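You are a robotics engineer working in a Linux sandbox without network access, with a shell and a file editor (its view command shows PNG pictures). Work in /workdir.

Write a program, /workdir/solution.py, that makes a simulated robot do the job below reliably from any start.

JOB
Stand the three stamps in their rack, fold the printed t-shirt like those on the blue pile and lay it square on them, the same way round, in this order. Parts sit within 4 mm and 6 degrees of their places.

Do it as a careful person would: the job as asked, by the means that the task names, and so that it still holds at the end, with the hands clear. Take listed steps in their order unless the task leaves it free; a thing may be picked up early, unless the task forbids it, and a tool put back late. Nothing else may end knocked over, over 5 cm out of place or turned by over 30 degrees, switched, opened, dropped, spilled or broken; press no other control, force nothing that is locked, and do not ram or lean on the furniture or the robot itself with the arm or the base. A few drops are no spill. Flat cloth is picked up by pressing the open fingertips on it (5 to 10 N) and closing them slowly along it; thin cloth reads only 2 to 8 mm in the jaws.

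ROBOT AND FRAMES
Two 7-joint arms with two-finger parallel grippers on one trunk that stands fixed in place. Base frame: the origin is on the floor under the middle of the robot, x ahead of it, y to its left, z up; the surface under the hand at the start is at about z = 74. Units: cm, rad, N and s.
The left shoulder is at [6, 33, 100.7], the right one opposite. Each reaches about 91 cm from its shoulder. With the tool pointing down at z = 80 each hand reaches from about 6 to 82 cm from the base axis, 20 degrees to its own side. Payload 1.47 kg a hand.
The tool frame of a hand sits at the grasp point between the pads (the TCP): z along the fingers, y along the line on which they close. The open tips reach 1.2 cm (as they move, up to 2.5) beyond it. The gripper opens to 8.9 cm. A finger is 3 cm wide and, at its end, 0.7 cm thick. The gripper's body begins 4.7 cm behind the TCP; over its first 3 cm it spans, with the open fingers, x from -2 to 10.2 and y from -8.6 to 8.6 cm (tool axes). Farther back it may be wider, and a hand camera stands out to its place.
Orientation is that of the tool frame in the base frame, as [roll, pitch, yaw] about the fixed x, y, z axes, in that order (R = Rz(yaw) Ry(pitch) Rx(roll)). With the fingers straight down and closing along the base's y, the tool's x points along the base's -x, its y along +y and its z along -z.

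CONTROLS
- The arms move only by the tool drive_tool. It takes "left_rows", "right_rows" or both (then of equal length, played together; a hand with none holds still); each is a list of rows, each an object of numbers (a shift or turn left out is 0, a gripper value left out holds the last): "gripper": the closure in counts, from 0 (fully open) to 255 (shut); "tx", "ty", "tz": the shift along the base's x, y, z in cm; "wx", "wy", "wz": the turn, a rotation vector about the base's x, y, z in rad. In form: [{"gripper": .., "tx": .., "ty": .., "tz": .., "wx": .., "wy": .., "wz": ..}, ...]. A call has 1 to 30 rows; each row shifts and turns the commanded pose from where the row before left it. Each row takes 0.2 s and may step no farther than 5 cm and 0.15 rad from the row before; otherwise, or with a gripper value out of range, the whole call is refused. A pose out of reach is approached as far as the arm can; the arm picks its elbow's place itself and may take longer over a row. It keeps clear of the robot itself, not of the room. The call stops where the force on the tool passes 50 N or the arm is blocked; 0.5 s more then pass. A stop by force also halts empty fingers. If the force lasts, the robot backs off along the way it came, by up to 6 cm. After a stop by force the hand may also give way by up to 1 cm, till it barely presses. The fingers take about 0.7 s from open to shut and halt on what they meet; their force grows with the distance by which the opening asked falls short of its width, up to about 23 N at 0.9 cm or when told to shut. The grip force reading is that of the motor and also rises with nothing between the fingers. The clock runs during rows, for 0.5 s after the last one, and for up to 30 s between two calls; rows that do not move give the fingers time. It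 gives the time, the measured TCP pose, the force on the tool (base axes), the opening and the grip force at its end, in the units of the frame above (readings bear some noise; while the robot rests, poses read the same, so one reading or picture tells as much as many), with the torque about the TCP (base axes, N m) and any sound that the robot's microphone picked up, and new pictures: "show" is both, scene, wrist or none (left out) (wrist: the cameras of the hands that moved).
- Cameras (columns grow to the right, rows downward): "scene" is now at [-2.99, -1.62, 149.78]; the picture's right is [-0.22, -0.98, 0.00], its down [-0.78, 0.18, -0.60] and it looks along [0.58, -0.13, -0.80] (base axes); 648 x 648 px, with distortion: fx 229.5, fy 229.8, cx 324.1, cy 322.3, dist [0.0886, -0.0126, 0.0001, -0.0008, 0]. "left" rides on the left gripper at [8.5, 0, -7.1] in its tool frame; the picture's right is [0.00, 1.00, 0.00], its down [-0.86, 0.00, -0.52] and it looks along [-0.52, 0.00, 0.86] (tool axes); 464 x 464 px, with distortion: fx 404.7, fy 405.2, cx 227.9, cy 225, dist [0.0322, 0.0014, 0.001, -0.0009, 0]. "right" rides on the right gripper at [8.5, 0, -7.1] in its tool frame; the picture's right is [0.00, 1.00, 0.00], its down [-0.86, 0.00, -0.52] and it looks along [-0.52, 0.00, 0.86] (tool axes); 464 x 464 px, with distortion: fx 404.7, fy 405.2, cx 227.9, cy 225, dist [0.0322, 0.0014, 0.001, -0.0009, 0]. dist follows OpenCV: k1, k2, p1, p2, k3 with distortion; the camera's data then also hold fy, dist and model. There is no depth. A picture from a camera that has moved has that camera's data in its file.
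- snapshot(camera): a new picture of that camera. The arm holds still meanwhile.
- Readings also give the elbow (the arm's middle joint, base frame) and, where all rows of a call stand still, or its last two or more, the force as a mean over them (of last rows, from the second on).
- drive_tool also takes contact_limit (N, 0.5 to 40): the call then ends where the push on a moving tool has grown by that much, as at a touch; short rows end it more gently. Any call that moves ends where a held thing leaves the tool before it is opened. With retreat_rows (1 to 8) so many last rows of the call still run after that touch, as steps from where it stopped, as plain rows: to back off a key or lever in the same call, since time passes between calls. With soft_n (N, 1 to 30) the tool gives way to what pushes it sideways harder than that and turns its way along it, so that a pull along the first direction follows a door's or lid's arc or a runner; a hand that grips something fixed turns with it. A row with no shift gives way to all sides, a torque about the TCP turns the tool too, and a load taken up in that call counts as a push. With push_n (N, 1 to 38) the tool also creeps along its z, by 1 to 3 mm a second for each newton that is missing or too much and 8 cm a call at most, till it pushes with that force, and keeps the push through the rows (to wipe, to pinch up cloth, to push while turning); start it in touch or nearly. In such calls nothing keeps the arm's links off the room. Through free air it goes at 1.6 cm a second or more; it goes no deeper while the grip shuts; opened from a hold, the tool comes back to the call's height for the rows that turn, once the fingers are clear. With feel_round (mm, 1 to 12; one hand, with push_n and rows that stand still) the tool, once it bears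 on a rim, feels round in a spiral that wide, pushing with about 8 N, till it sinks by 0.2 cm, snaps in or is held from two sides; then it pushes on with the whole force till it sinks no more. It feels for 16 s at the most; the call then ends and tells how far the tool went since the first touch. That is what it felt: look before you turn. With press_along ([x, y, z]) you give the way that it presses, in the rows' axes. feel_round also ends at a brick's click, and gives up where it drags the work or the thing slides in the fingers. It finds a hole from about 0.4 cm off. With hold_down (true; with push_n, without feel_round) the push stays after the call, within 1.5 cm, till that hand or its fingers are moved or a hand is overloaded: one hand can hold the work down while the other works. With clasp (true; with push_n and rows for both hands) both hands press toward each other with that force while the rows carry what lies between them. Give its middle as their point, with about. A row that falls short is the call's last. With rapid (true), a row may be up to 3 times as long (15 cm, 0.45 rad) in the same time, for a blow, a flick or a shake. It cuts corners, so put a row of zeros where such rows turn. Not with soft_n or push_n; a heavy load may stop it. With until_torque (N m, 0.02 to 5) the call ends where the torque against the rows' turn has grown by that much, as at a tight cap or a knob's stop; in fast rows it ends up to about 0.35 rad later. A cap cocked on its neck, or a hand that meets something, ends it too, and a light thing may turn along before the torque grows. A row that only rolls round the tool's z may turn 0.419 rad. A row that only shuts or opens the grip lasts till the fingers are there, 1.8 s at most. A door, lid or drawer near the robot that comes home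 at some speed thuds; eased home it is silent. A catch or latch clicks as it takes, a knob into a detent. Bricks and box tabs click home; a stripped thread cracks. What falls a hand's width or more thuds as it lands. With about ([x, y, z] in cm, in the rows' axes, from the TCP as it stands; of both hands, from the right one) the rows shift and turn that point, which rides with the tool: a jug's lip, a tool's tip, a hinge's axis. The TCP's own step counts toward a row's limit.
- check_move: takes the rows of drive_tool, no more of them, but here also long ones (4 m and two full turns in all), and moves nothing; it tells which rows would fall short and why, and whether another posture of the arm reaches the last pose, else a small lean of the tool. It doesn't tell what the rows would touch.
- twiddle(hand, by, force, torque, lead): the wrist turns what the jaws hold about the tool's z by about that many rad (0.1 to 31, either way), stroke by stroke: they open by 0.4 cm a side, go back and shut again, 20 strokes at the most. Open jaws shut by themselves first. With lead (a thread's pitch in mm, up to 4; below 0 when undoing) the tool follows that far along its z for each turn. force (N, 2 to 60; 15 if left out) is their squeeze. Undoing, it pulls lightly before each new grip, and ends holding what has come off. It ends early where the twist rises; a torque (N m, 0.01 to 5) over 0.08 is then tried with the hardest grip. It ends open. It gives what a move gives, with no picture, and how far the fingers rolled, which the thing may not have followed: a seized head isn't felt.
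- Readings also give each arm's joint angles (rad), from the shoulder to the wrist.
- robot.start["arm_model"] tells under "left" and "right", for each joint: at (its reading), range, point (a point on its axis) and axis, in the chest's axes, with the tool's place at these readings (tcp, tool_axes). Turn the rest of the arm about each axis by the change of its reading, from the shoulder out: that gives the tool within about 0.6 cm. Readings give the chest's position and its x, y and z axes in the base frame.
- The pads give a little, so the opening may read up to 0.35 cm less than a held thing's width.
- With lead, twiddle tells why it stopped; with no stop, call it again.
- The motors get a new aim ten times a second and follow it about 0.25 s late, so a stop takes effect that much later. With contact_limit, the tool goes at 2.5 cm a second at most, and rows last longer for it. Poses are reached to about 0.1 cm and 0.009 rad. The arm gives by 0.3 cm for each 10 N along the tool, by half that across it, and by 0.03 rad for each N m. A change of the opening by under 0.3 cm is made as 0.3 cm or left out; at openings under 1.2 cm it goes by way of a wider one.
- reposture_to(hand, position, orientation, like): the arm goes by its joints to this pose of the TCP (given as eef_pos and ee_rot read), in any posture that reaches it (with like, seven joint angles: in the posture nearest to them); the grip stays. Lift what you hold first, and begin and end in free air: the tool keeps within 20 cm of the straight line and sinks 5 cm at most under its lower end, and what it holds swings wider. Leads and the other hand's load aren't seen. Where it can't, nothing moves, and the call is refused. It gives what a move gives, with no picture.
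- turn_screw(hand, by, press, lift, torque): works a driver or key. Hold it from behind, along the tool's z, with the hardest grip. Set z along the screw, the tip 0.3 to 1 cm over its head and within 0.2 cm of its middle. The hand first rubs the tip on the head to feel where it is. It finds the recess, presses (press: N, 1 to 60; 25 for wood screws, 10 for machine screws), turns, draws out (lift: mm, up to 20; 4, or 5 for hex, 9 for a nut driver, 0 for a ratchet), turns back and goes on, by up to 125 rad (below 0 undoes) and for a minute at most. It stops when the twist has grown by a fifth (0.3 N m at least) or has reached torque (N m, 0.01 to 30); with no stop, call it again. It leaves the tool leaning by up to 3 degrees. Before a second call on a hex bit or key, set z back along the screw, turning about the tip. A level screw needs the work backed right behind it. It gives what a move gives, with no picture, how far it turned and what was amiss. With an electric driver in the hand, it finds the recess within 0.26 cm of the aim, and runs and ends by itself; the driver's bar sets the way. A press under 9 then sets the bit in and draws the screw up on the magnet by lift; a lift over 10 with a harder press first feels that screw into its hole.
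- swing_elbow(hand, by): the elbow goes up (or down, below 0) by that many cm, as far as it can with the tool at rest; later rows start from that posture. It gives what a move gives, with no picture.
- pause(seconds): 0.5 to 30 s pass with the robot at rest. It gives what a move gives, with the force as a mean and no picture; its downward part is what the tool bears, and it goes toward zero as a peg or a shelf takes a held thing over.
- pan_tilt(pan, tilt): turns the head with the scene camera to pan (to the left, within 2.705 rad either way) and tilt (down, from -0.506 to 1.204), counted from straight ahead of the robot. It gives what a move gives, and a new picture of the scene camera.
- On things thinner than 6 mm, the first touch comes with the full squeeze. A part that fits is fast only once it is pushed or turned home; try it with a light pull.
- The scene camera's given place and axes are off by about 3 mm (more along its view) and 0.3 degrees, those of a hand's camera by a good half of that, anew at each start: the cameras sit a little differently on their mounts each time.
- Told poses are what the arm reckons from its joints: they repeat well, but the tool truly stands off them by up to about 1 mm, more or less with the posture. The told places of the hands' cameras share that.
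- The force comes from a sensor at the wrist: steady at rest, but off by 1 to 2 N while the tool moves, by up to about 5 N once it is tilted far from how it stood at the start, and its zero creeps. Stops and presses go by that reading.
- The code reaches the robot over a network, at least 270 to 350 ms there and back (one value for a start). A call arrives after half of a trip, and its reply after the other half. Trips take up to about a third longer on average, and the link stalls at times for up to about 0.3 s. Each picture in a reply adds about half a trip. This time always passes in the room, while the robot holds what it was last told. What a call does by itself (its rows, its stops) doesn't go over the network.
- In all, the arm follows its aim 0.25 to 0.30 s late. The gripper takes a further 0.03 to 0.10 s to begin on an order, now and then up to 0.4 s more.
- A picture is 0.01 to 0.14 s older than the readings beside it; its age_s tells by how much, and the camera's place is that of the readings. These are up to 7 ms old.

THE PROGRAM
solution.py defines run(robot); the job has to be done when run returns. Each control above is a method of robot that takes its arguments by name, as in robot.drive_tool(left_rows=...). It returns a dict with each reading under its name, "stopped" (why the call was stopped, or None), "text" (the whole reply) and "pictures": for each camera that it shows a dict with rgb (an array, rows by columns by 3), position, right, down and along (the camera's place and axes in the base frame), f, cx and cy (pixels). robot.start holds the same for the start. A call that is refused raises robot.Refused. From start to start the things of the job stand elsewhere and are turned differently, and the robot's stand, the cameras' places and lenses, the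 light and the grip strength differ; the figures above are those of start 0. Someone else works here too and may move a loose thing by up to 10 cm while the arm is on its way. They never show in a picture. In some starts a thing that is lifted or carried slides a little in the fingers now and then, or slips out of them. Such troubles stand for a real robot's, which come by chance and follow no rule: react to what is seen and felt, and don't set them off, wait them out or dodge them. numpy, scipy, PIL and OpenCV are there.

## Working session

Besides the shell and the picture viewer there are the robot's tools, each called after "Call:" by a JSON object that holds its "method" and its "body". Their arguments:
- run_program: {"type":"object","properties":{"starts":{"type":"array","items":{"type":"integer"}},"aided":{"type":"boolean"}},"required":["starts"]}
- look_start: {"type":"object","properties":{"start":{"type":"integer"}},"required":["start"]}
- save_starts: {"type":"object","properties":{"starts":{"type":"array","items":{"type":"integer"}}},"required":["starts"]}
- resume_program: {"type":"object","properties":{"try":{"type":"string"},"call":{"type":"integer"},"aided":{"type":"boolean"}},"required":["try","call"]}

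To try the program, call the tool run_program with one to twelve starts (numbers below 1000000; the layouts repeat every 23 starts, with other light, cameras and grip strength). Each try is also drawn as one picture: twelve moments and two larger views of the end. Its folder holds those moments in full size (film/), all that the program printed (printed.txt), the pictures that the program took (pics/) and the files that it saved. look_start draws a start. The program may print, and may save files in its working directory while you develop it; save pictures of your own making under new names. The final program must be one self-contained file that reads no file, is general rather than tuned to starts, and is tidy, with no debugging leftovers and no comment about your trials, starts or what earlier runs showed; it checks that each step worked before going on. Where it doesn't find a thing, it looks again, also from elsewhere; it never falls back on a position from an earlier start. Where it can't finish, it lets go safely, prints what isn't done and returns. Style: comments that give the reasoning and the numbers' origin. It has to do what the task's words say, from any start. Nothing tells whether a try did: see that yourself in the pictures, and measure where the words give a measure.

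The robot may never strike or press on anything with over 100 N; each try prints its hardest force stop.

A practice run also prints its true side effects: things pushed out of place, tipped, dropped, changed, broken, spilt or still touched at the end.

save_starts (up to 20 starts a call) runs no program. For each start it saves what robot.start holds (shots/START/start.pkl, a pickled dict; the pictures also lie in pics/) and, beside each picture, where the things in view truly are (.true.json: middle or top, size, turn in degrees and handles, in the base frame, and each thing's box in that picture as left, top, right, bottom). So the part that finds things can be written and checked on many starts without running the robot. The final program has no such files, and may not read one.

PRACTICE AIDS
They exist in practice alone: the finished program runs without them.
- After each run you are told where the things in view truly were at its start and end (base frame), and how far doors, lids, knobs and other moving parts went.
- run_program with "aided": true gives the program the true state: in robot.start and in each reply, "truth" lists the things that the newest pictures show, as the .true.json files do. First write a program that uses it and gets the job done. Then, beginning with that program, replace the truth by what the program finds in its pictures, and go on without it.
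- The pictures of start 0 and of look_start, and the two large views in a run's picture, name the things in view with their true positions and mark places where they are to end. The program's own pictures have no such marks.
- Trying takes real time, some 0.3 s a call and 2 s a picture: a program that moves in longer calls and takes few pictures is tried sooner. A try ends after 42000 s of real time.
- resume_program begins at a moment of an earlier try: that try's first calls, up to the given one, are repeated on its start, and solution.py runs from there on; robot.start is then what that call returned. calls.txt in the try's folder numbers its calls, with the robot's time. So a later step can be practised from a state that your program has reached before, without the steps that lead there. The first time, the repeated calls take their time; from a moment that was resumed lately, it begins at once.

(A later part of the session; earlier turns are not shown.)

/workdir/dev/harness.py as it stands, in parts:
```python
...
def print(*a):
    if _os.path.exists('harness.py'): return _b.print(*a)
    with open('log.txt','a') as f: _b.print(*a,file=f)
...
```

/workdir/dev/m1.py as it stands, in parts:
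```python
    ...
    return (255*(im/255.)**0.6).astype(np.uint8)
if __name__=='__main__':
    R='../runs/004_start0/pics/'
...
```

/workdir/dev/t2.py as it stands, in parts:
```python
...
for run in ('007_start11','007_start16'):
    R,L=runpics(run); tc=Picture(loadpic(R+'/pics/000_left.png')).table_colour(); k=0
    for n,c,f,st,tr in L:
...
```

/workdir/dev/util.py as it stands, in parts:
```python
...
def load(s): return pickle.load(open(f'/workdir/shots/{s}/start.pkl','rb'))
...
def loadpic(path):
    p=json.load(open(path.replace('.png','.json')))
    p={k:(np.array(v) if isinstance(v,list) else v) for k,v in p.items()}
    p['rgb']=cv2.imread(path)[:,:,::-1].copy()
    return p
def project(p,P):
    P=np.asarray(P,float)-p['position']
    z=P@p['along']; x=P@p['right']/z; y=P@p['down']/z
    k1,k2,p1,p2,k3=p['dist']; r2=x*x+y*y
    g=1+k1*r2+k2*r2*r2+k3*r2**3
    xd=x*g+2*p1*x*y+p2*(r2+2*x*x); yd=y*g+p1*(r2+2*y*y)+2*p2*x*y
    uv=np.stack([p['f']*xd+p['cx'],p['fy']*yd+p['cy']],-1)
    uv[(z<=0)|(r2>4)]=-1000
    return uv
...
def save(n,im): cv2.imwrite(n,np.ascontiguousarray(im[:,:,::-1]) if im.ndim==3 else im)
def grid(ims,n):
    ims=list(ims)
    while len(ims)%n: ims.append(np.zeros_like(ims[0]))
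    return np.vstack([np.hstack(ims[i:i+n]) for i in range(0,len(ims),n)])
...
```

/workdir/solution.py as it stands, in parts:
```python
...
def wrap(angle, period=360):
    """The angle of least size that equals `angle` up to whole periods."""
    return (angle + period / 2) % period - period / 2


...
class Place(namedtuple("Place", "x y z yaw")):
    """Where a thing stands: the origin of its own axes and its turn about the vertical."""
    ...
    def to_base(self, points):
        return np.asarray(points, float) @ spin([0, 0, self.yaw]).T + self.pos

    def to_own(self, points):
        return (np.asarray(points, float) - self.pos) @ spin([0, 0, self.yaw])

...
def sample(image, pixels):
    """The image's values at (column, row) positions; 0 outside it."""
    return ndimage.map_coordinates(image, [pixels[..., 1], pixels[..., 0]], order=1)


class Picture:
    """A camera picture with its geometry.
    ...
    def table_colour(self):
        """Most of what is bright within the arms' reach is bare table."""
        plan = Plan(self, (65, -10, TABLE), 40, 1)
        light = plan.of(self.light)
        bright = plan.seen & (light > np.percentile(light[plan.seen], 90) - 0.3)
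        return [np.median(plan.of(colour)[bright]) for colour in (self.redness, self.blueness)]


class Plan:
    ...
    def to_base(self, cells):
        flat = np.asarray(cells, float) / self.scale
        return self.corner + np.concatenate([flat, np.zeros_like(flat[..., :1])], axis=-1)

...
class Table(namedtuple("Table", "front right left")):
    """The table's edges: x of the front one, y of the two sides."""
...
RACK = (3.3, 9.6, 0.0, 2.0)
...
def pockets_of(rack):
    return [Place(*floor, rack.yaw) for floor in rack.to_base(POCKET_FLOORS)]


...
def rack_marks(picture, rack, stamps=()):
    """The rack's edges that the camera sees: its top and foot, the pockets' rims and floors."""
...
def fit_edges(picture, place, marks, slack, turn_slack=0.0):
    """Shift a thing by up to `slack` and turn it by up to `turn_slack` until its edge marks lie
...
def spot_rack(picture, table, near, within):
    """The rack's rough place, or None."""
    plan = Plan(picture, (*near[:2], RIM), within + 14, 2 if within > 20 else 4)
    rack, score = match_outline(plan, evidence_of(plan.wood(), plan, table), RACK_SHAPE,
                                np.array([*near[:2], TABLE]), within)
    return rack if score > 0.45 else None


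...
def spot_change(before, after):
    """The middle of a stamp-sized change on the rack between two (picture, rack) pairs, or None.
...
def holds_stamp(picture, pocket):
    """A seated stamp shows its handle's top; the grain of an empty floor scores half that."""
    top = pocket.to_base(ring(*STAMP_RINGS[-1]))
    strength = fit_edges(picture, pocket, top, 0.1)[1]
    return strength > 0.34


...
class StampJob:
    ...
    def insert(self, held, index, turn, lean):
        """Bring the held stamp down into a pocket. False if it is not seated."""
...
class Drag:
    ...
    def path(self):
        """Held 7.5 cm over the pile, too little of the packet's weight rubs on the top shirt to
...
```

View /workdir/dev/a.png

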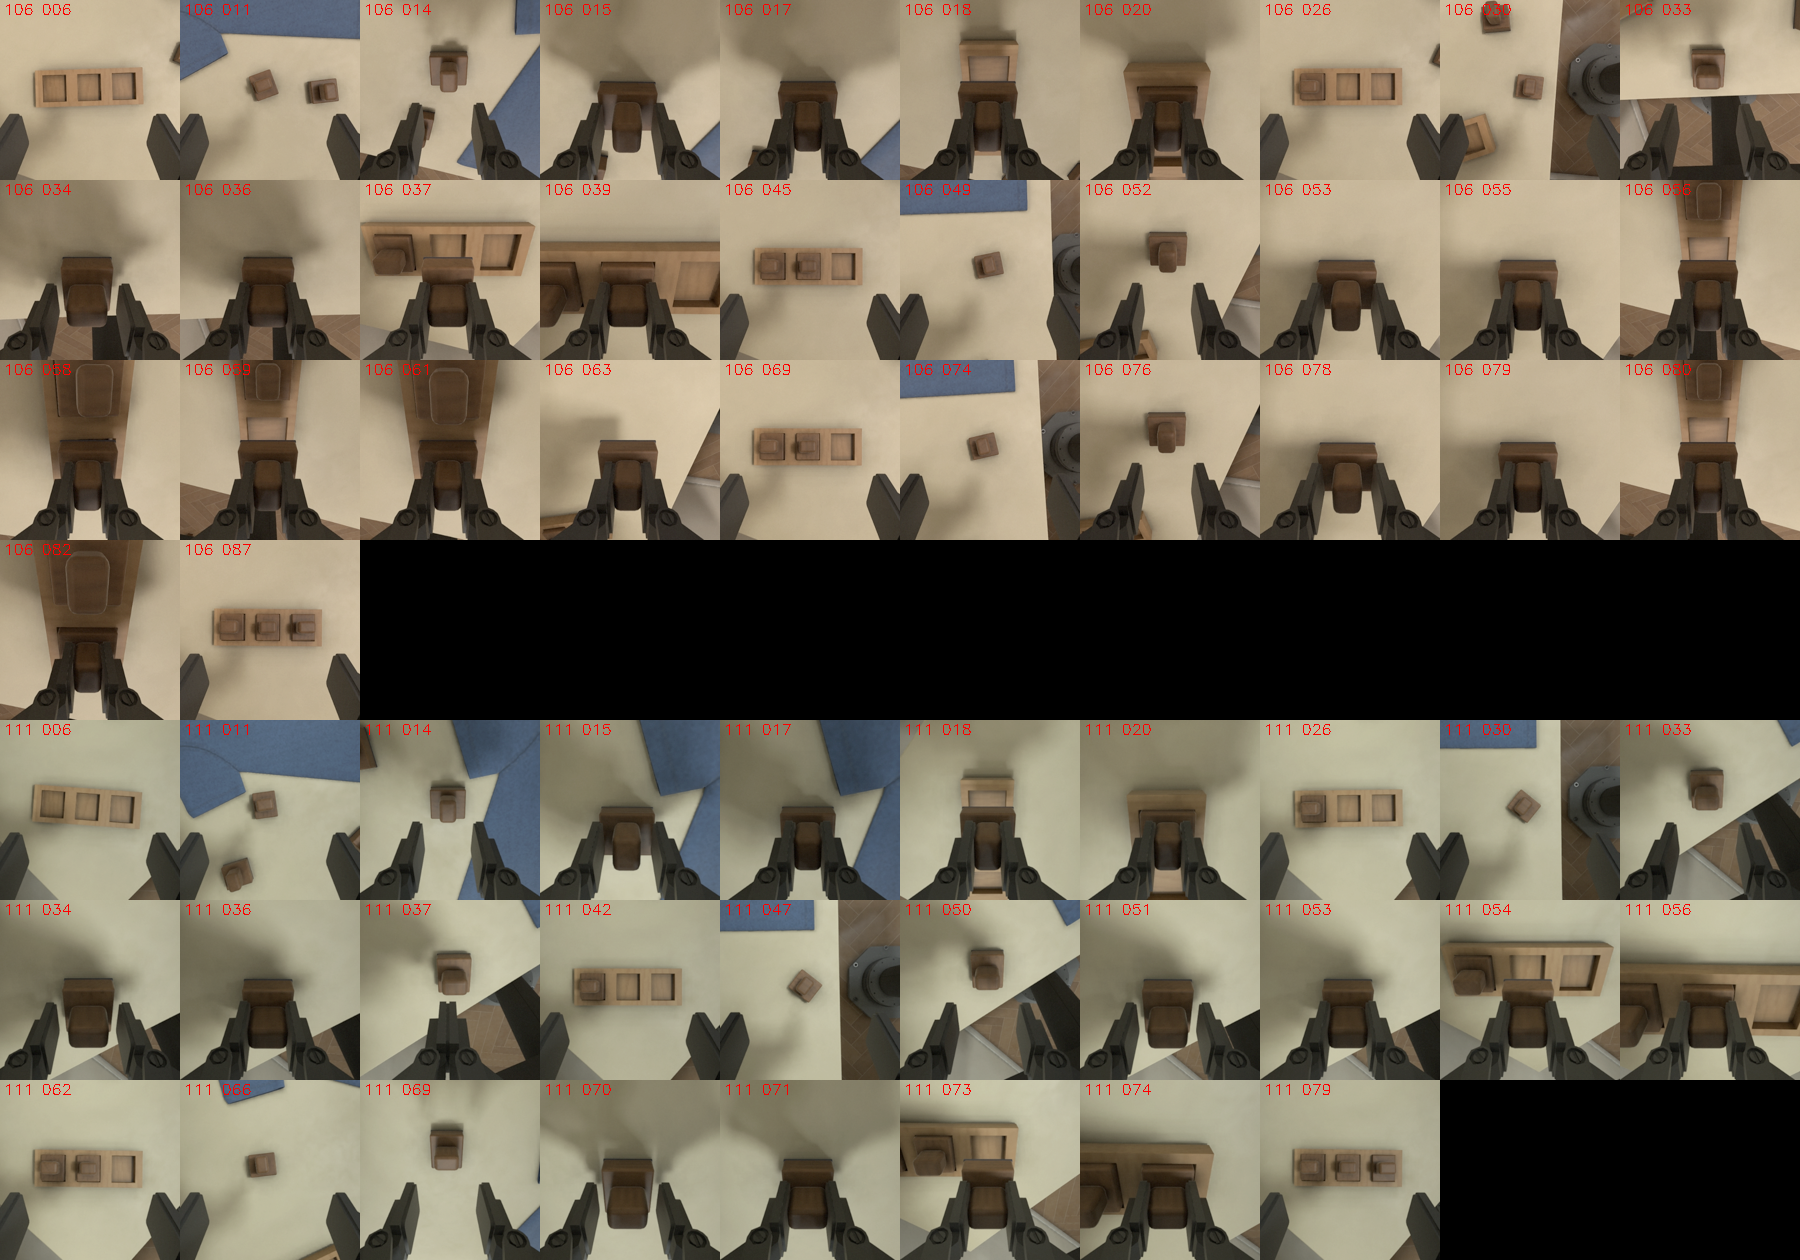

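```bash
cd /workdir && sed -n 1000,1683p solution.py | cut -c1-110 | head -420
```

```text
        """Hem, seams and folds are straight and square to each other, so along the right axes
        the outline's points heap up at a few values."""
        def heaping(yaw):
            counts = [np.histogram(values, 800, (-40, 40))[0].astype(float)
                      for values in (rim @ spin([0, 0, yaw]))[:, :2].T]
            return np.sum(ndimage.gaussian_filter1d(counts, 4) ** 2)
        return max(np.arange(0, 90, 0.25), key=heaping)

    def point_collar(self, yaw):
        """Of the four ways that the axes may point, take the one nearest to `yaw`."""
        turn = 90 * round((yaw - self.place.yaw) / 90)
        self.place = self.place._replace(yaw=wrap(self.place.yaw + turn))
        self.points, self.rim = (part @ spin([0, 0, turn]) for part in (self.points, self.rim))
        return self

    def span(self, axis, at, breadth=0.5):
        """Where the cloth begins and ends along an axis, at `at` on the other one."""
        values = self.points[np.abs(self.points[:, 1 - axis] - at) < breadth, axis]
        if not len(values):
            raise Mishap("the t-shirt does not have the shape that it should")
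        return values.min(), values.max()

    @property
    def box(self):
        """The lowest and the highest x and y."""
        return self.points[:, :2].min(axis=0), self.points[:, :2].max(axis=0)

    @property
    def centre(self):
        """The middle of the box, with the shirt's yaw."""
        return self.place.at(*np.mean(self.box, axis=0), self.place.z)

    @property
    def size(self):
        return self.box[1] - self.box[0]

    @property
    def is_packet(self):
        """Folded both ways. Before its last fold it is still 35 cm long."""
        return self.size.max() < 29


def find_print(plan, area):
    """The middle of the print-sized disc within `area` that holds least blue, or None."""
    dots = area & plan.seen & ~plan.cloth()
    density = ndimage.gaussian_filter(dots.astype(float), PRINT_RADIUS / 2 * plan.scale)
    if density.max() < 0.45:  # the dots cover three quarters of the print
        return None
    middle = plan.points[np.unravel_index(density.argmax(), density.shape)]
    for _ in range(3):
        disc = np.linalg.norm(plan.points - middle, axis=-1) < PRINT_RADIUS + 1
        middle = plan.points[disc & dots].mean(axis=0)
    return middle


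def hull_of(mask):
    hull = np.zeros(mask.shape, np.uint8)
    if mask.any():
        fill_hull(hull, np.argwhere(mask)[:, ::-1])
    return hull > 0


def find_shirts(plan):
    """The blue shapes with a print on them."""
    labels, count = ndimage.label(ndimage.binary_opening(plan.cloth()))
    shirts = []
    for shape in (labels == label for label in range(1, count + 1)):
        if shape.sum() < 150 * plan.scale ** 2:  # half the blue of a folded shirt
            continue
        # On a folded shirt the print reaches the fold, so it is no hole in the blue.
        hull = hull_of(shape)
        middle = find_print(plan, hull)
        if middle is not None:
            disc = np.linalg.norm(plan.points - middle, axis=-1) < PRINT_RADIUS + 1
            shirts.append(Shirt(plan, ndimage.binary_fill_holes(shape | disc & hull), middle))
    return shirts


def find_clutter(picture):
    """Points of the table, as complex numbers, that are hidden by anything but the shirts."""
    plan = Plan(picture, (75, -35, TABLE), 55, 1)
    shirts = ndimage.binary_fill_holes(plan.grown(plan.cloth(), 3))
    return flat(plan.points[ndimage.binary_opening(~plan.bare() & ~shirts)])


def gap_to_box(points, place, half_x, half_y):
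    """The distance of complex points from a rectangle; negative inside it."""
    own = (points - flat(place)) / heading(place.yaw)
    x, y = np.abs(own.real) - half_x, np.abs(own.imag) - half_y
    return np.hypot(np.maximum(x, 0), np.maximum(y, 0)) + np.minimum(np.maximum(x, y), 0)


# ----------------------------------------------------------------- finding room to fold

PIVOT = -5.0  # the middle of the shirt's weight, along its x
SIDE_LINE = FOLDED[1] - 0.8  # the side folds, which spread a little as they are handled
HALF_LINE = COLLAR - 2 * FOLDED[0]  # the last fold
TUCK_DRAW = 3.8  # how far tucking the hem draws the whole shirt that way
PINCH = 4.5  # an opening that gathers a ridge as high as the pads
REACH = 69.5  # the level distance from a shoulder at which upright fingers reach the table


class Room(namedtuple("Room", "table rack pile")):
    """Plans where the shirt should lie for a fold. Its `needs` methods tell by how much a
    place falls short; their `at` takes a complex point from the shirt's axes to the base frame."""

    def side_fold_needs(self, at):
        """The left hand takes the hem and the right one the shoulder, with 18 cm between the
        left hand and the right arm. The first fold moves the second one's line by 2 cm."""
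        left, right = (flat(SHOULDER[hand]) for hand in HANDS)
        lacks = [self.table.front + 2 - at(HEM + 1 - 12.5j).real]
        for line in (-12j, 7j):
            hem, shoulder = at(HEM + 3 + line), at(COLLAR - 5.5 + line)
            aside = ((hem - right) / (shoulder - right)).imag * abs(shoulder - right)
            lacks += [abs(hem - left) - REACH, abs(shoulder - right) - REACH + 1, 18 - aside]
        return np.maximum(lacks, 0).sum(axis=0)

    def half_fold_needs(self, at, draw=0.0, overhang=1.0):
        """The hands stand side by side with their cameras outward, which their wrists allow
        up to 62 degrees off the arms' lines. They carry the fold 24.5 cm towards the table's
        edge, and a packet that hangs 7 cm over that slides off."""
        along, line = at(1) - at(0), HALF_LINE - draw
        end = line - 24.5
        lacks = [np.abs(np.angle(along, deg=True)) - 65]
        for hand, side in zip(HANDS, (1, -1)):
            lacks.append(self.table.front - overhang - at(end + FOLDED[1] * 1j * side).real)
            for x in (end, line):
                outward = at(x + 6.5j * side) - flat(SHOULDER[hand])
                lacks += [abs(outward) - REACH + 0.5,
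                          0.2 * (side * np.angle(along / outward, deg=True) - 62)]
        return np.maximum(lacks, 0).sum(axis=0)

    @staticmethod
    def lack(place, needs):
        return needs(lambda point: flat(place) + point * heading(place.yaw))

    def gap_to_others(self, points):
        """The lower shirt of the pile sticks out a little."""
        return np.minimum(gap_to_box(points, self.rack, *RACK[:2]),
                          gap_to_box(points, self.pile, *FOLDED) - 0.5)

    def best_place(self, shirt, spots, needs):
        """The place that meets the needs after the shortest slide on which the cloth touches
        nothing, and the hands that press on its `spots` stay in reach and on the table."""
        start = shirt.place
        moves = np.array(list(product(range(-14, 18), range(-10, 22), range(-60, 61, 5))), float)
        pivot = flat(start) + PIVOT * heading(start.yaw)

        def at(points, share=1.0):
            turned = np.multiply.outer(points - PIVOT, heading(start.yaw + share * moves[:, 2]))
            return pivot + share * flat(moves) + turned

        # The shirt may end a centimetre off, so the needs must be met with that to spare.
        lack = np.mean([needs(lambda point: at(point) + error) for error in (1, 1j, -1, -1j)], 0)
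        cost = 15 * lack + 0.6 * np.abs(flat(moves)) + 0.25 * np.abs(moves[:, 2])
        best = np.argsort(cost)[:4000]
        moves, cost = moves[best], cost[best]
        sparse = np.unique(np.round(flat(shirt.rim) / 2.5), return_index=True)[1]
        corners = cv2.convexHull(shirt.rim[:, :2].astype(np.float32))[:, 0]
        outline = np.r_[flat(shirt.rim[sparse]), flat(corners)]
        worst = 0
        for share in np.linspace(0.2, 1, 7):
            cloth = at(outline, share)
            faults = [2 - self.gap_to_others(cloth).min(axis=0),
                      self.table.front - 6 - cloth.real.min(axis=0)]
            for hand, spot in spots.items():
                # By leaning, a hand can bring its wrist 12 cm nearer to the hem.
                tips, wrists = at(flat(spot), share), at(flat(spot) - np.array([0, 12]), share)
                faults += [abs(wrists - flat(SHOULDER[hand])).min(axis=0) - REACH,
                           self.table.front + 5 - tips.real, 9 - self.gap_to_others(tips)]
            worst = np.maximum(worst, faults)
        best = np.argmin(cost + 30 * worst.sum(axis=0))
        origin = at(0)[best]
        return Place(origin.real, origin.imag, start.z, start.yaw + moves[best, 2])


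# ----------------------------------------------------------------------------- folding

def corner_at(point, rot, opening, step=2.2):
    """Like `tips_at`, but for the height of the tips' lower corners, 1.2 cm from their middle."""
    return raised(tips_at(point, rot, opening), 1.2 * abs(rot[2, 0]), step)


def ridge_pose(point, yaw, side, lean=0.0, sideways=0.0, opening=0.0, step=2.2):
    """The pose for a ridge across `yaw`: the fingers shut along it, with the camera on their
    left (`side` 1) or right (-1). `lean` swings the tips towards `yaw`, `sideways` towards
    the camera."""
    tilt = spin(spin([0, 0, yaw]) @ [0, -lean, 0])
    return corner_at(point, tilt @ tool(yaw - 90 * side, -sideways), opening, step)


def first_in_reach(hand, ways, spare=0.0):
    """The first of some poses that the arm reaches, or else the nearest."""
    return min(ways, key=lambda way: max(stretch(hand, way), MAX_STRETCH - spare))


def press_pose(hand, point, yaw, opening, most=50):
    """A hand pressing on `point`, its wrist leaning towards `yaw` as little as its reach needs."""
    return first_in_reach(hand, [corner_at(point, tool(yaw, -lean), opening)
                                 for lean in range(0, most + 1, 2)], spare=0.5)


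class Drag:
    """The right hand's way from the packet's fold to the pile's.

    The packet follows the hand like a trailer. For a sheet that is pulled at one end, the
    point that does not skid lies about three quarters of the way back. This axle is led
    along a smooth curve, so that the packet arrives in line with the pile.
    """

    INSET = 1.3  # of the pinch from the fold, which puts one open finger just ahead of that
    TRAIL = 1.5 * FOLDED[0] - INSET  # from the pinch to the axle

    def __init__(self, packet, length, pile):
        pinches = [place.to_base((self.INSET - length / 2, 0, 0)) for place in (pile, packet)]
        # Coming from the left, the packet's right side rubs on the pile first and turns it a
        # little farther than the curve does, so that ends 2 degrees short.
        backs = heading([pile.yaw + 2, packet.yaw])
        axles = flat(pinches) + self.TRAIL * backs
        self.distance = abs(axles[1] - axles[0])
        self.curve = CubicHermiteSpline([0, self.distance], axles, backs)
        self.floor = packet.z - PILE_TOP
        # One sideways lean has to serve all the way, as changing it would twist the fold.
        for self.sideways in range(0, 55, 3):
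            if max(stretch("right", way) for way in [self.grip()] + self.path()) <= MAX_STRETCH:
                break

    def pose(self, to_go, slack, height, lean, opening=0.0, step=1.5, leeway=24):
        """`slack` is how much nearer to the axle the hand is than with the packet lying flat.
        Reach may change the lean, but from 60 degrees on the hand's body gets near the table."""
        back = np.angle(self.curve(max(to_go, 0), 1), deg=True)
        tips = self.curve(max(to_go, 0)) - (self.TRAIL - slack) * heading(back)
        return first_in_reach("right", [
            ridge_pose((tips.real, tips.imag, PILE_TOP + height), back, -1, lean + more,
                       self.sideways, opening, step)
            for more in sorted(range(-leeway, leeway + 1, 3), key=abs) if lean + more < 60])

    def grip(self):
        """One finger on the packet, the other a little lower just ahead of its fold."""
        return self.pose(self.distance, 0, self.floor, lean=8, opening=5.5, leeway=0)

    def path(self):
        """Held 7.5 cm over the pile, too little of the packet's weight rubs on the top shirt to
        take it along. Hanging from there uses up 3.7 cm of the packet's length, which the hand
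        gives back as it comes down. The fingers lean in line with the hanging cloth, as a kink
        at their tips would spread into creases."""
        lift = [self.pose(self.distance, 0, self.floor + 1.5, lean=8, step=1),
                self.pose(self.distance - 1.5, 1, (self.floor + 7.5) / 2, lean=16)]
        pull = [self.pose(to_go, 3.7, 7.5, lean=50)
                for to_go in np.linspace(self.distance - 5.5, 0, 12)]
        lower = [self.pose(0, 2.1, 4.6, lean=42, step=1), self.pose(0, 1.1, 1.8, lean=35, step=1)]
        return lift + pull + lower

    def release(self):
        """Open just enough for the fold, and draw the fingers off it forward."""
        return [self.pose(0, 1.1, 1.8, lean=35, opening=1.8),
                self.pose(0, 1.1, 1.8, lean=35, opening=3.5),
                self.pose(0, 0, 2.8, lean=35, opening=3.5, step=0.7),
                self.pose(0, -1, 7, lean=35, opening=3.5)]


class ShirtJob:
    """Folds the t-shirt and lays it on the pile.

    It lies print up and has to end so, with its sides and its lower half underneath. So each
    fold is pinched up by both hands and lifted until the part beyond it hangs free. Carried
    outward and down again, the shirt then settles on that part.
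    """

    def __init__(self, arms, table, rack):
        self.arms, self.table, self.rack = arms, table, rack
        self.shirt = self.pile = self.clutter = None

    def run(self):
        """Each round takes the step that the shirt's measured shape calls for, so a step that
        came to nothing is done again."""
        in_sight = False
        for _ in range(11):  # five steps, and as many to spare
            try:
                if not in_sight:
                    self.find_both()
                    in_sight = True
                low, high = self.shirt.box
                if low[1] < -16 or high[1] > 16:  # halfway between a fold and a sleeve's end
                    self.fold_side(-1 if low[1] < -16 else 1)
                elif low[0] < HEM + 4:
                    self.tuck_hem()
                elif not self.shirt.is_packet:
                    self.fold_in_half()
                else:
                    self.lay_on_pile()
                    break
            except Mishap as mishap:
                print(f"Looking again, as {mishap}.")
                self.arms.set_fingers(HANDS, 4.0)
                self.arms.rise(HANDS, 16)
                in_sight = False
        else:
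            raise Trouble("the t-shirt could not be folded")
        self.pat_flat()
        self.square_up()
        self.check_result()

    # Looking

    def overviews(self):
        """Pictures to search in: first the head's, then the right hand's from several places."""
        for hand in HANDS:
            self.arms.park(hand)
        picture = self.arms.picture("scene")
        self.clutter = find_clutter(picture)
        yield picture
        for left in (25, 50, 75):
            point = np.array([self.table.front + 28, self.table.right + left, TABLE])
            yield self.arms.look_down("right", point, 56, -90)

    def find_both(self):
        found = []
        for picture in self.overviews():
            for shirt in find_shirts(Plan(picture, (62, -30, CLOTH), 75, 2)):
                if all(abs(flat(shirt.place) - flat(other.place)) > 15 for other in found):
                    found.append(shirt)
            if len(found) >= 2:
                break
        else:
            raise Mishap("the t-shirt or the pile was not found")
        if self.shirt is None:
            found.sort(key=lambda shirt: shirt.area)
        else:
            found.sort(key=lambda shirt: abs(flat(shirt.centre) - flat(self.pile)))
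            found[-1].point_collar(self.shirt.place.yaw)
        self.measure_pile(found[0].place)
        self.shirt = self.measure(found[-1].place, found[-1].is_packet)

    def measure_pile(self, place):
        self.pile = self.measure(place._replace(z=PILE_TOP), folded=True).centre

    def look_at(self, place, folded):
        """A plan of the shirt at about `place`, from as near as all of it stays in view."""
        self.arms.park("left")
        self.arms.open_wide("right")
        ahead, distance, yaw = (2, 42, 180) if folded else (-1.5, 56, -90)
        aim = place.to_base((ahead, 0, 0))
        return Plan(self.arms.look_down("right", aim, distance, yaw), aim, 42, 6)

    def measure(self, place, folded=False):
        """A shirt that lies well off the expected place is cut off in the picture, so it is
        looked at again."""
        for _ in range(3):
            shirts = find_shirts(self.look_at(place, folded))
            if not shirts:
                break
            shirt = min(shirts, key=lambda shirt: abs(flat(shirt.place) - flat(place)))
            error, place = abs(flat(shirt.place) - flat(place)), shirt.point_collar(place.yaw).place
            if error < 6:
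                return shirt
        raise Mishap("a shirt is not where it should be")

    def check_unmoved(self):
        """Someone may have moved shirt or pile since they were measured. The arms hide some of
        the blue from the head, but only such a move brings blue to where there was none."""
        plan = Plan(self.arms.picture("scene"), (62, -30, CLOTH), 70, 2)
        known = plan.silhouette(self.pile, [box_corners(*FOLDED, TABLE - PILE_TOP, 0)])
        known |= plan.silhouette(self.shirt.place, [self.shirt.rim])
        strange = plan.cloth() & plan.grown(known, 12) & ~plan.grown(known, 1.5)
        if strange.sum() > 35 * plan.scale ** 2:  # as from a shirt's edge moved by 2.5 cm
            raise Mishap("something was moved")

    # Handling cloth

    def come_down_on(self, ways):
        """Bring the tips to just over the cloth. The left hand comes in from its own side, to
        keep clear of the right one."""
        arms = self.arms
        for hand, aside in (("right", 0), ("left", 7)):
            if hand in ways:
                above = ways[hand]._replace(pos=ways[hand].pos + (0, aside, 12))
                arms.travel(hand, drawn_in(hand, above))
        arms.follow({hand: [raised(way, 3.5), raised(way, 0.25 + 1.2 * abs(way.rot[2, 0]), 1.2)]
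                     for hand, way in ways.items()}, show="scene")

    def holds_cloth(self, hands):
        """Empty jaws read 0, two layers of cloth 3 mm."""
        return min(self.arms.opening(hand) for hand in hands) > 0.15

    def pinch(self, hands):
        """Press the open tips on the cloth and shut them slowly along it."""
        arms = self.arms
        opening = max(arms.opening(hand) for hand in hands)
        widths = [opening, opening, *np.linspace(opening, 1.3, int(opening / 0.7)), 0, 0]
        arms.follow({hand: [arms.pose(hand)._replace(opening=width) for width in widths]
                     for hand in hands}, push_n=7, press_along=[0, 0, -1])
        return self.holds_cloth(hands)

    def make_fold(self, grip, path, release):
        """Each corner of the paths gives both hands' waypoints."""
        def follow(corners):
            return self.arms.follow({hand: [corner[hand] for corner in corners] for hand in HANDS})

        self.come_down_on(grip)
        self.check_unmoved()
        if not self.pinch(HANDS):
            raise Mishap("a pinch caught no cloth")
        if not (follow(path) and self.holds_cloth(HANDS)):
            # Laid back where it was, the cloth falls open rather than in a heap.
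            follow(path[:1])
            raise Mishap("the cloth slipped from the fingers")
        follow(release)
        self.arms.rise(HANDS, 16)

    def slide(self, paths, press=4):
        """The pads grip cloth better than the table does, so a light press takes it along."""
        self.come_down_on({hand: path[0] for hand, path in paths.items()})
        self.check_unmoved()
        # The first rows stand still while the press builds up.
        self.arms.follow({hand: [raised(way, self.arms.pose(hand).pos[2] - path[0].pos[2], 1.9)
                                 for way in [path[0]] * 4 + path] for hand, path in paths.items()},
                         push_n=press, press_along=[0, 0, -1])
        self.arms.rise(HANDS, 16)
```

```bash
cd /workdir/dev; python - <<'EOF'
from util import *
from PIL import Image
ims=[]
for n in ['055','056','058','061','079','080','082']:
    f=f'keep/p106/{n}_left.png'
    im=np.array(Image.open(f).convert('RGB')); im=(255*(im/255)**.55).astype(np.uint8)[60:400,60:400].copy()
    cv2.putText(im,n,(3,20),0,.7,(255,0,0),2); ims.append(im)
    p=json.load(open(f.replace('png','json')))
    r,d,a=(np.array(p[k]) for k in('right','down','along'))
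    X=-.857*d-.515*a; Z=-.515*d+.857*a
    print(n,np.round(np.array(p['position'])-8.5*X+7.1*Z,2),np.round(Z,3),np.round(np.degrees(np.arctan2(r[1],r[0])),1))
save('a.png',grid(ims,4))
EOF
sed -n 40,64p ../runs/023_start106/calls.txt | tr '\n' ';'
```

```text
055 [53.98 -3.5  78.54] [ 0.004  0.004 -1.   ] -170.4
056 [56.73 17.67 86.04] [ 0.001 -0.002 -1.   ] -68.5
058 [56.1  18.05 80.5 ] [ 0.127 -0.057 -0.99 ] -68.7
061 [56.69 17.67 80.54] [ 0.005 -0.004 -1.   ] -68.5
079 [53.01 -3.66 78.5 ] [-0.002  0.004 -1.   ] -170.0
080 [56.72 17.68 86.07] [ 0.001  0.007 -1.   ] -68.4
082 [56.63 17.71 79.49] [-0.003  0.004 -1.   ] -68.6
40 98.7 s drive_tool;41 102.9 s drive_tool;42 106.0 s drive_tool;43 111.6 s drive_tool;44 117.1 s drive_tool;45 120.2 s drive_tool;46 126.4 s drive_tool;47 127.0 s snapshot;48 132.3 s drive_tool;49 137.6 s drive_tool;50 140.1 s drive_tool;51 141.8 s drive_tool;52 144.0 s reposture_to;53 144.3 s snapshot;54 146.9 s reposture_to;55 147.2 s snapshot;56 150.4 s reposture_to;57 150.7 s snapshot;58 153.0 s reposture_to;59 155.5 s drive_tool;60 159.7 s drive_tool;61 161.7 s drive_tool;62 167.4 s drive_tool;63 174.6 s drive_tool;64 177.4 s drive_tool;
```

View /workdir/dev/a.png

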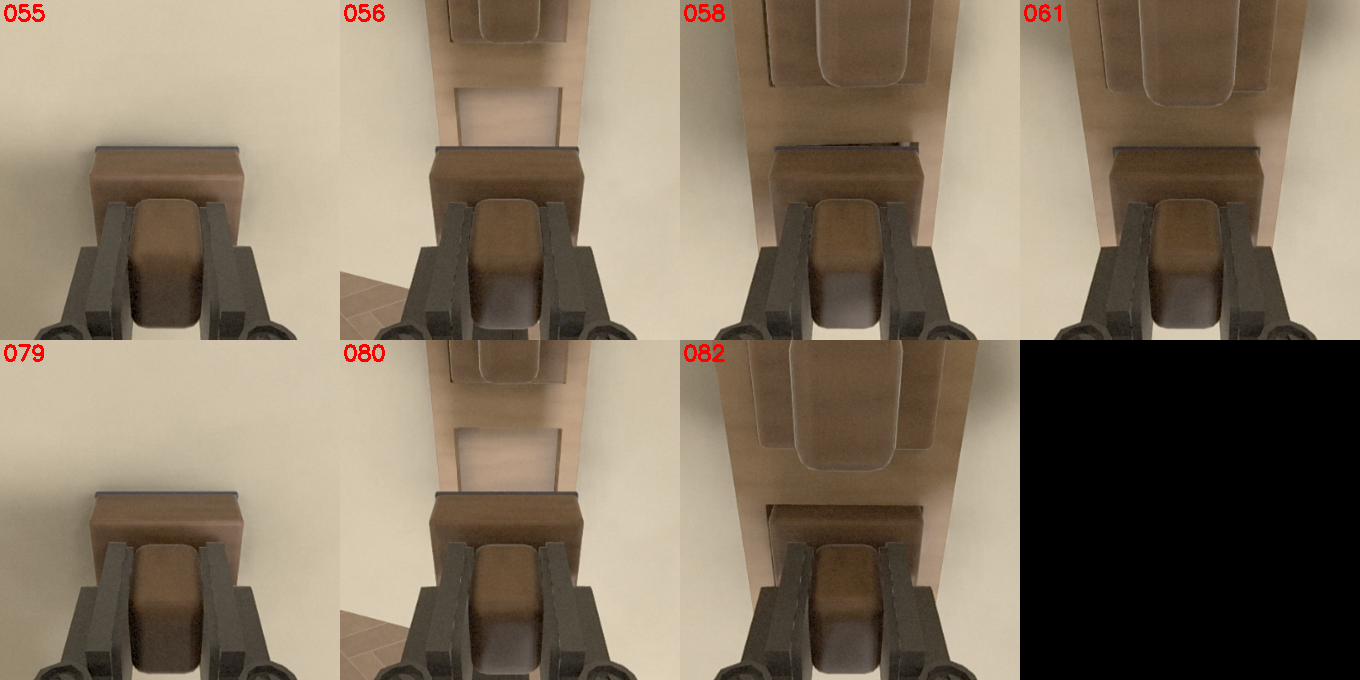

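```bash
cd /workdir/dev; grep -n "def spot_change" -A18 p*.py | grep -v "_v0\|_old" | head -22; ls -d ../runs/02[0-2]*/pics 2>/dev/null | wc -l; for d in ../runs/02[0-2]*; do n=$(ls $d/pics/*_left.png 2>/dev/null | wc -l); [ $n -gt 24 ] && echo $d $n; done
cat > t16.py <<'EOF'
import sys; sys.path.insert(0,'/workdir')
from util import *
import solution as S
from scipy import ndimage
def pic(f,tc): return S.Picture(loadpic(f),tc)
tc=S.Picture(loadpic('keep/p104/000_left.png')).table_colour()
rack=S.Place(60.5,19.7,74,-86.5)
def fit(f):
    p=pic(f,tc); r,_=S.fit_edges(p,rack,S.rack_marks(p,rack),0.7,4); return p,r
before=fit('keep/p104/027_left.png'); after=fit('keep/p104/044_left.png')
print(S.spot_change(before,after), after[1].to_own(S.spot_change(before,after)) if S.spot_change(before,after) is not None else None)
grid_ = np.stack(np.meshgrid(np.arange(-10, 10, 0.2), np.arange(-13, 13, 0.2), [3.0]), -1)[:, :, 0]
ch=S.sample(after[0].light,after[0].project(after[1].to_base(grid_)))-S.sample(before[0].light,before[0].project(before[1].to_base(grid_)))
c=np.abs(ch-np.median(ch))>.15; sh=ndimage.gaussian_filter(c.astype(float),7)
save('b.png',cv2.resize(np.hstack([c*255,sh*255]).astype(np.uint8),None,fx=4,fy=4))
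print(np.round(sh.max(axis=0)[::3],2))
EOF
python t16.py
```

```text
p2_stamps.py:191:def spot_change(before, after):
p2_stamps.py-192-    """The middle of a stamp-sized change on the rack between two (picture, rack) pairs, or None.
p2_stamps.py-193-    Both were taken from the same place over the rack, so the hand's shadow cancels."""
p2_stamps.py-194-    grid = np.stack(np.meshgrid(np.arange(-7, 7, 0.2), np.arange(-13, 13, 0.2), [3.0]), -1)[:, :, 0]
p2_stamps.py-195-    change, seen = 0, 1
p2_stamps.py-196-    for sign, (picture, rack) in zip((-1, 1), (before, after)):
p2_stamps.py-197-        pixels = picture.project(rack.to_base(grid))
p2_stamps.py-198-        change += sign * sample(picture.light, pixels)
p2_stamps.py-199-        seen *= sample(picture.clear, pixels) > 0.99
p2_stamps.py-200-    changed = seen * (np.abs(change - np.median(change)) > 0.15)
p2_stamps.py-201-    share = ndimage.gaussian_filter(changed.astype(float), 7)  # 1.4 cm
p2_stamps.py-202-    share *= (np.abs(grid[..., :2]) < np.add(RACK[:2], 1)).all(axis=-1)
p2_stamps.py-203-    middle = after[1].to_base(grid[np.unravel_index(share.argmax(), share.shape)])
p2_stamps.py-204-    note('on rack', share.max(), middle)  #DEV
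p2_stamps.py-205-    return middle if share.max() > 0.62 else None  # a stamp fills 0.7 of that blur
p2_stamps.py-206-
p2_stamps.py-207-
p2_stamps.py-208-def holds_stamp(picture, pocket):
p2_stamps.py-209-    """A seated stamp shows its handle's top; the grain of an empty floor scores half that."""
36
../runs/020_start25 30
../runs/020_start29 27
../runs/020_start30 40
../runs/020_start35 35
../runs/020_start36 27
../runs/020_start37 29
../runs/020_start40 27
../runs/021_start23 29
../runs/021_start33 27
../runs/021_start38 30
../runs/021_start39 27
../runs/021_start41 36
../runs/021_start44 47
../runs/022_start46 30
../runs/022_start48 27
../runs/022_start57 30
../runs/022_start58 35
../runs/022_start62 34
../runs/022_start67 29
[66.57988521 15.48445752 77.        ] [4.2 5.8 3. ]
[0.16 0.16 0.16 0.16 0.17 0.2  0.25 0.29 0.29 0.28 0.23 0.17 0.11 0.06
 0.07 0.08 0.08 0.08 0.08 0.11 0.19 0.31 0.45 0.61 0.75 0.85 0.91 0.94
 0.94 0.91 0.86 0.79 0.73 0.7 ]
```

```bash
cd /workdir/dev; cat > t17.py <<'EOF'
import sys,os; sys.path.insert(0,'/workdir')
from util import *
import solution as S
from scipy import ndimage
from multiprocessing import Pool
def work(R):
    out=[]
    tc=S.Picture(loadpic(R+'/pics/000_left.png')).table_colour()
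    table=S.Table(-100,-200,200); tidy=None; rack=None
    for f in sorted(glob.glob(R+'/pics/*_left.png'))[1:]:
        p=loadpic(f); d=(74-p['position'][2])/p['along'][2]
        if abs(d-30)>0.6: continue
        aim=p['position']+d*p['along']; P=S.Picture(p,tc)
        P.clear[270:,:75]=0; P.clear[270:,-85:]=0
        r=S.spot_rack(P,table,aim,3.0)
        if r is None: continue
        if rack is not None: r=r._replace(yaw=rack.yaw+S.wrap(r.yaw-rack.yaw,180))
        rack,fit=S.fit_edges(P,r,S.rack_marks(P,r),0.7,4)
        n=sum(S.holds_stamp(P,k) for k in S.pockets_of(rack))
        if tidy is None or n>tidy[2]: tidy=(P,rack,n); continue
        g=np.stack(np.meshgrid(np.arange(-7,7,0.2),np.arange(-13,13,0.2),[3.0]),-1)[:,:,0]
        ch=S.sample(P.light,P.project(rack.to_base(g)))-S.sample(tidy[0].light,tidy[0].project(tidy[1].to_base(g)))
        sh=ndimage.gaussian_filter((np.abs(ch-np.median(ch))>.15).astype(float),7)
        v=[(sh*(np.abs(g[...,:2])<np.add(S.RACK[:2],m)).all(-1)).max() for m in (1,0,-.5)]
        out.append((f,np.round(v,2),np.round(g[np.unravel_index(sh.argmax(),sh.shape)][:2],1)))
    return out
if __name__=='__main__':
    Rs=[R for R in sorted(glob.glob('../runs/02[0-3]_*')) if len(glob.glob(R+'/pics/*_left.png'))>24]
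    ims=[]
    for o in Pool(4).map(work,Rs):
        for f,v,at in o:
            if v[0]>0.25:
                print(f[8:],v,at)
                im=cv2.resize(loadpic(f)['rgb'],(300,300)); cv2.putText(im,f[8:20]+f[-13:-9],(3,20),0,.6,(255,0,0),2); ims.append(im)
    save('a.png',grid(ims,5))
EOF
python t17.py
```

```text
020_start30/pics/060_left.png [0.89 0.89 0.89] [ 0.2 -0.4]
020_start30/pics/080_left.png [0.89 0.89 0.89] [ 0.2 -0.2]
020_start30/pics/097_left.png [0.38 0.38 0.38] [ 0.4 -0.4]
020_start37/pics/062_left.png [0.4 0.4 0.4] [ 0.  -2.6]
020_start40/pics/022_left.png [0.49 0.28 0.21] [ 6.8 -3.4]
021_start39/pics/060_left.png [0.3 0.3 0.3] [ 2.8 -6. ]
022_start46/pics/029_left.png [0.26 0.09 0.09] [ -5. -13.]
023_start104/pics/044_left.png [0.7  0.45 0.35] [-7.  -6.2]
023_start104/pics/060_left.png [0.7  0.44 0.34] [-7.  -6.2]
023_start104/pics/105_left.png [0.51 0.27 0.2 ] [-7.  -3.2]
```

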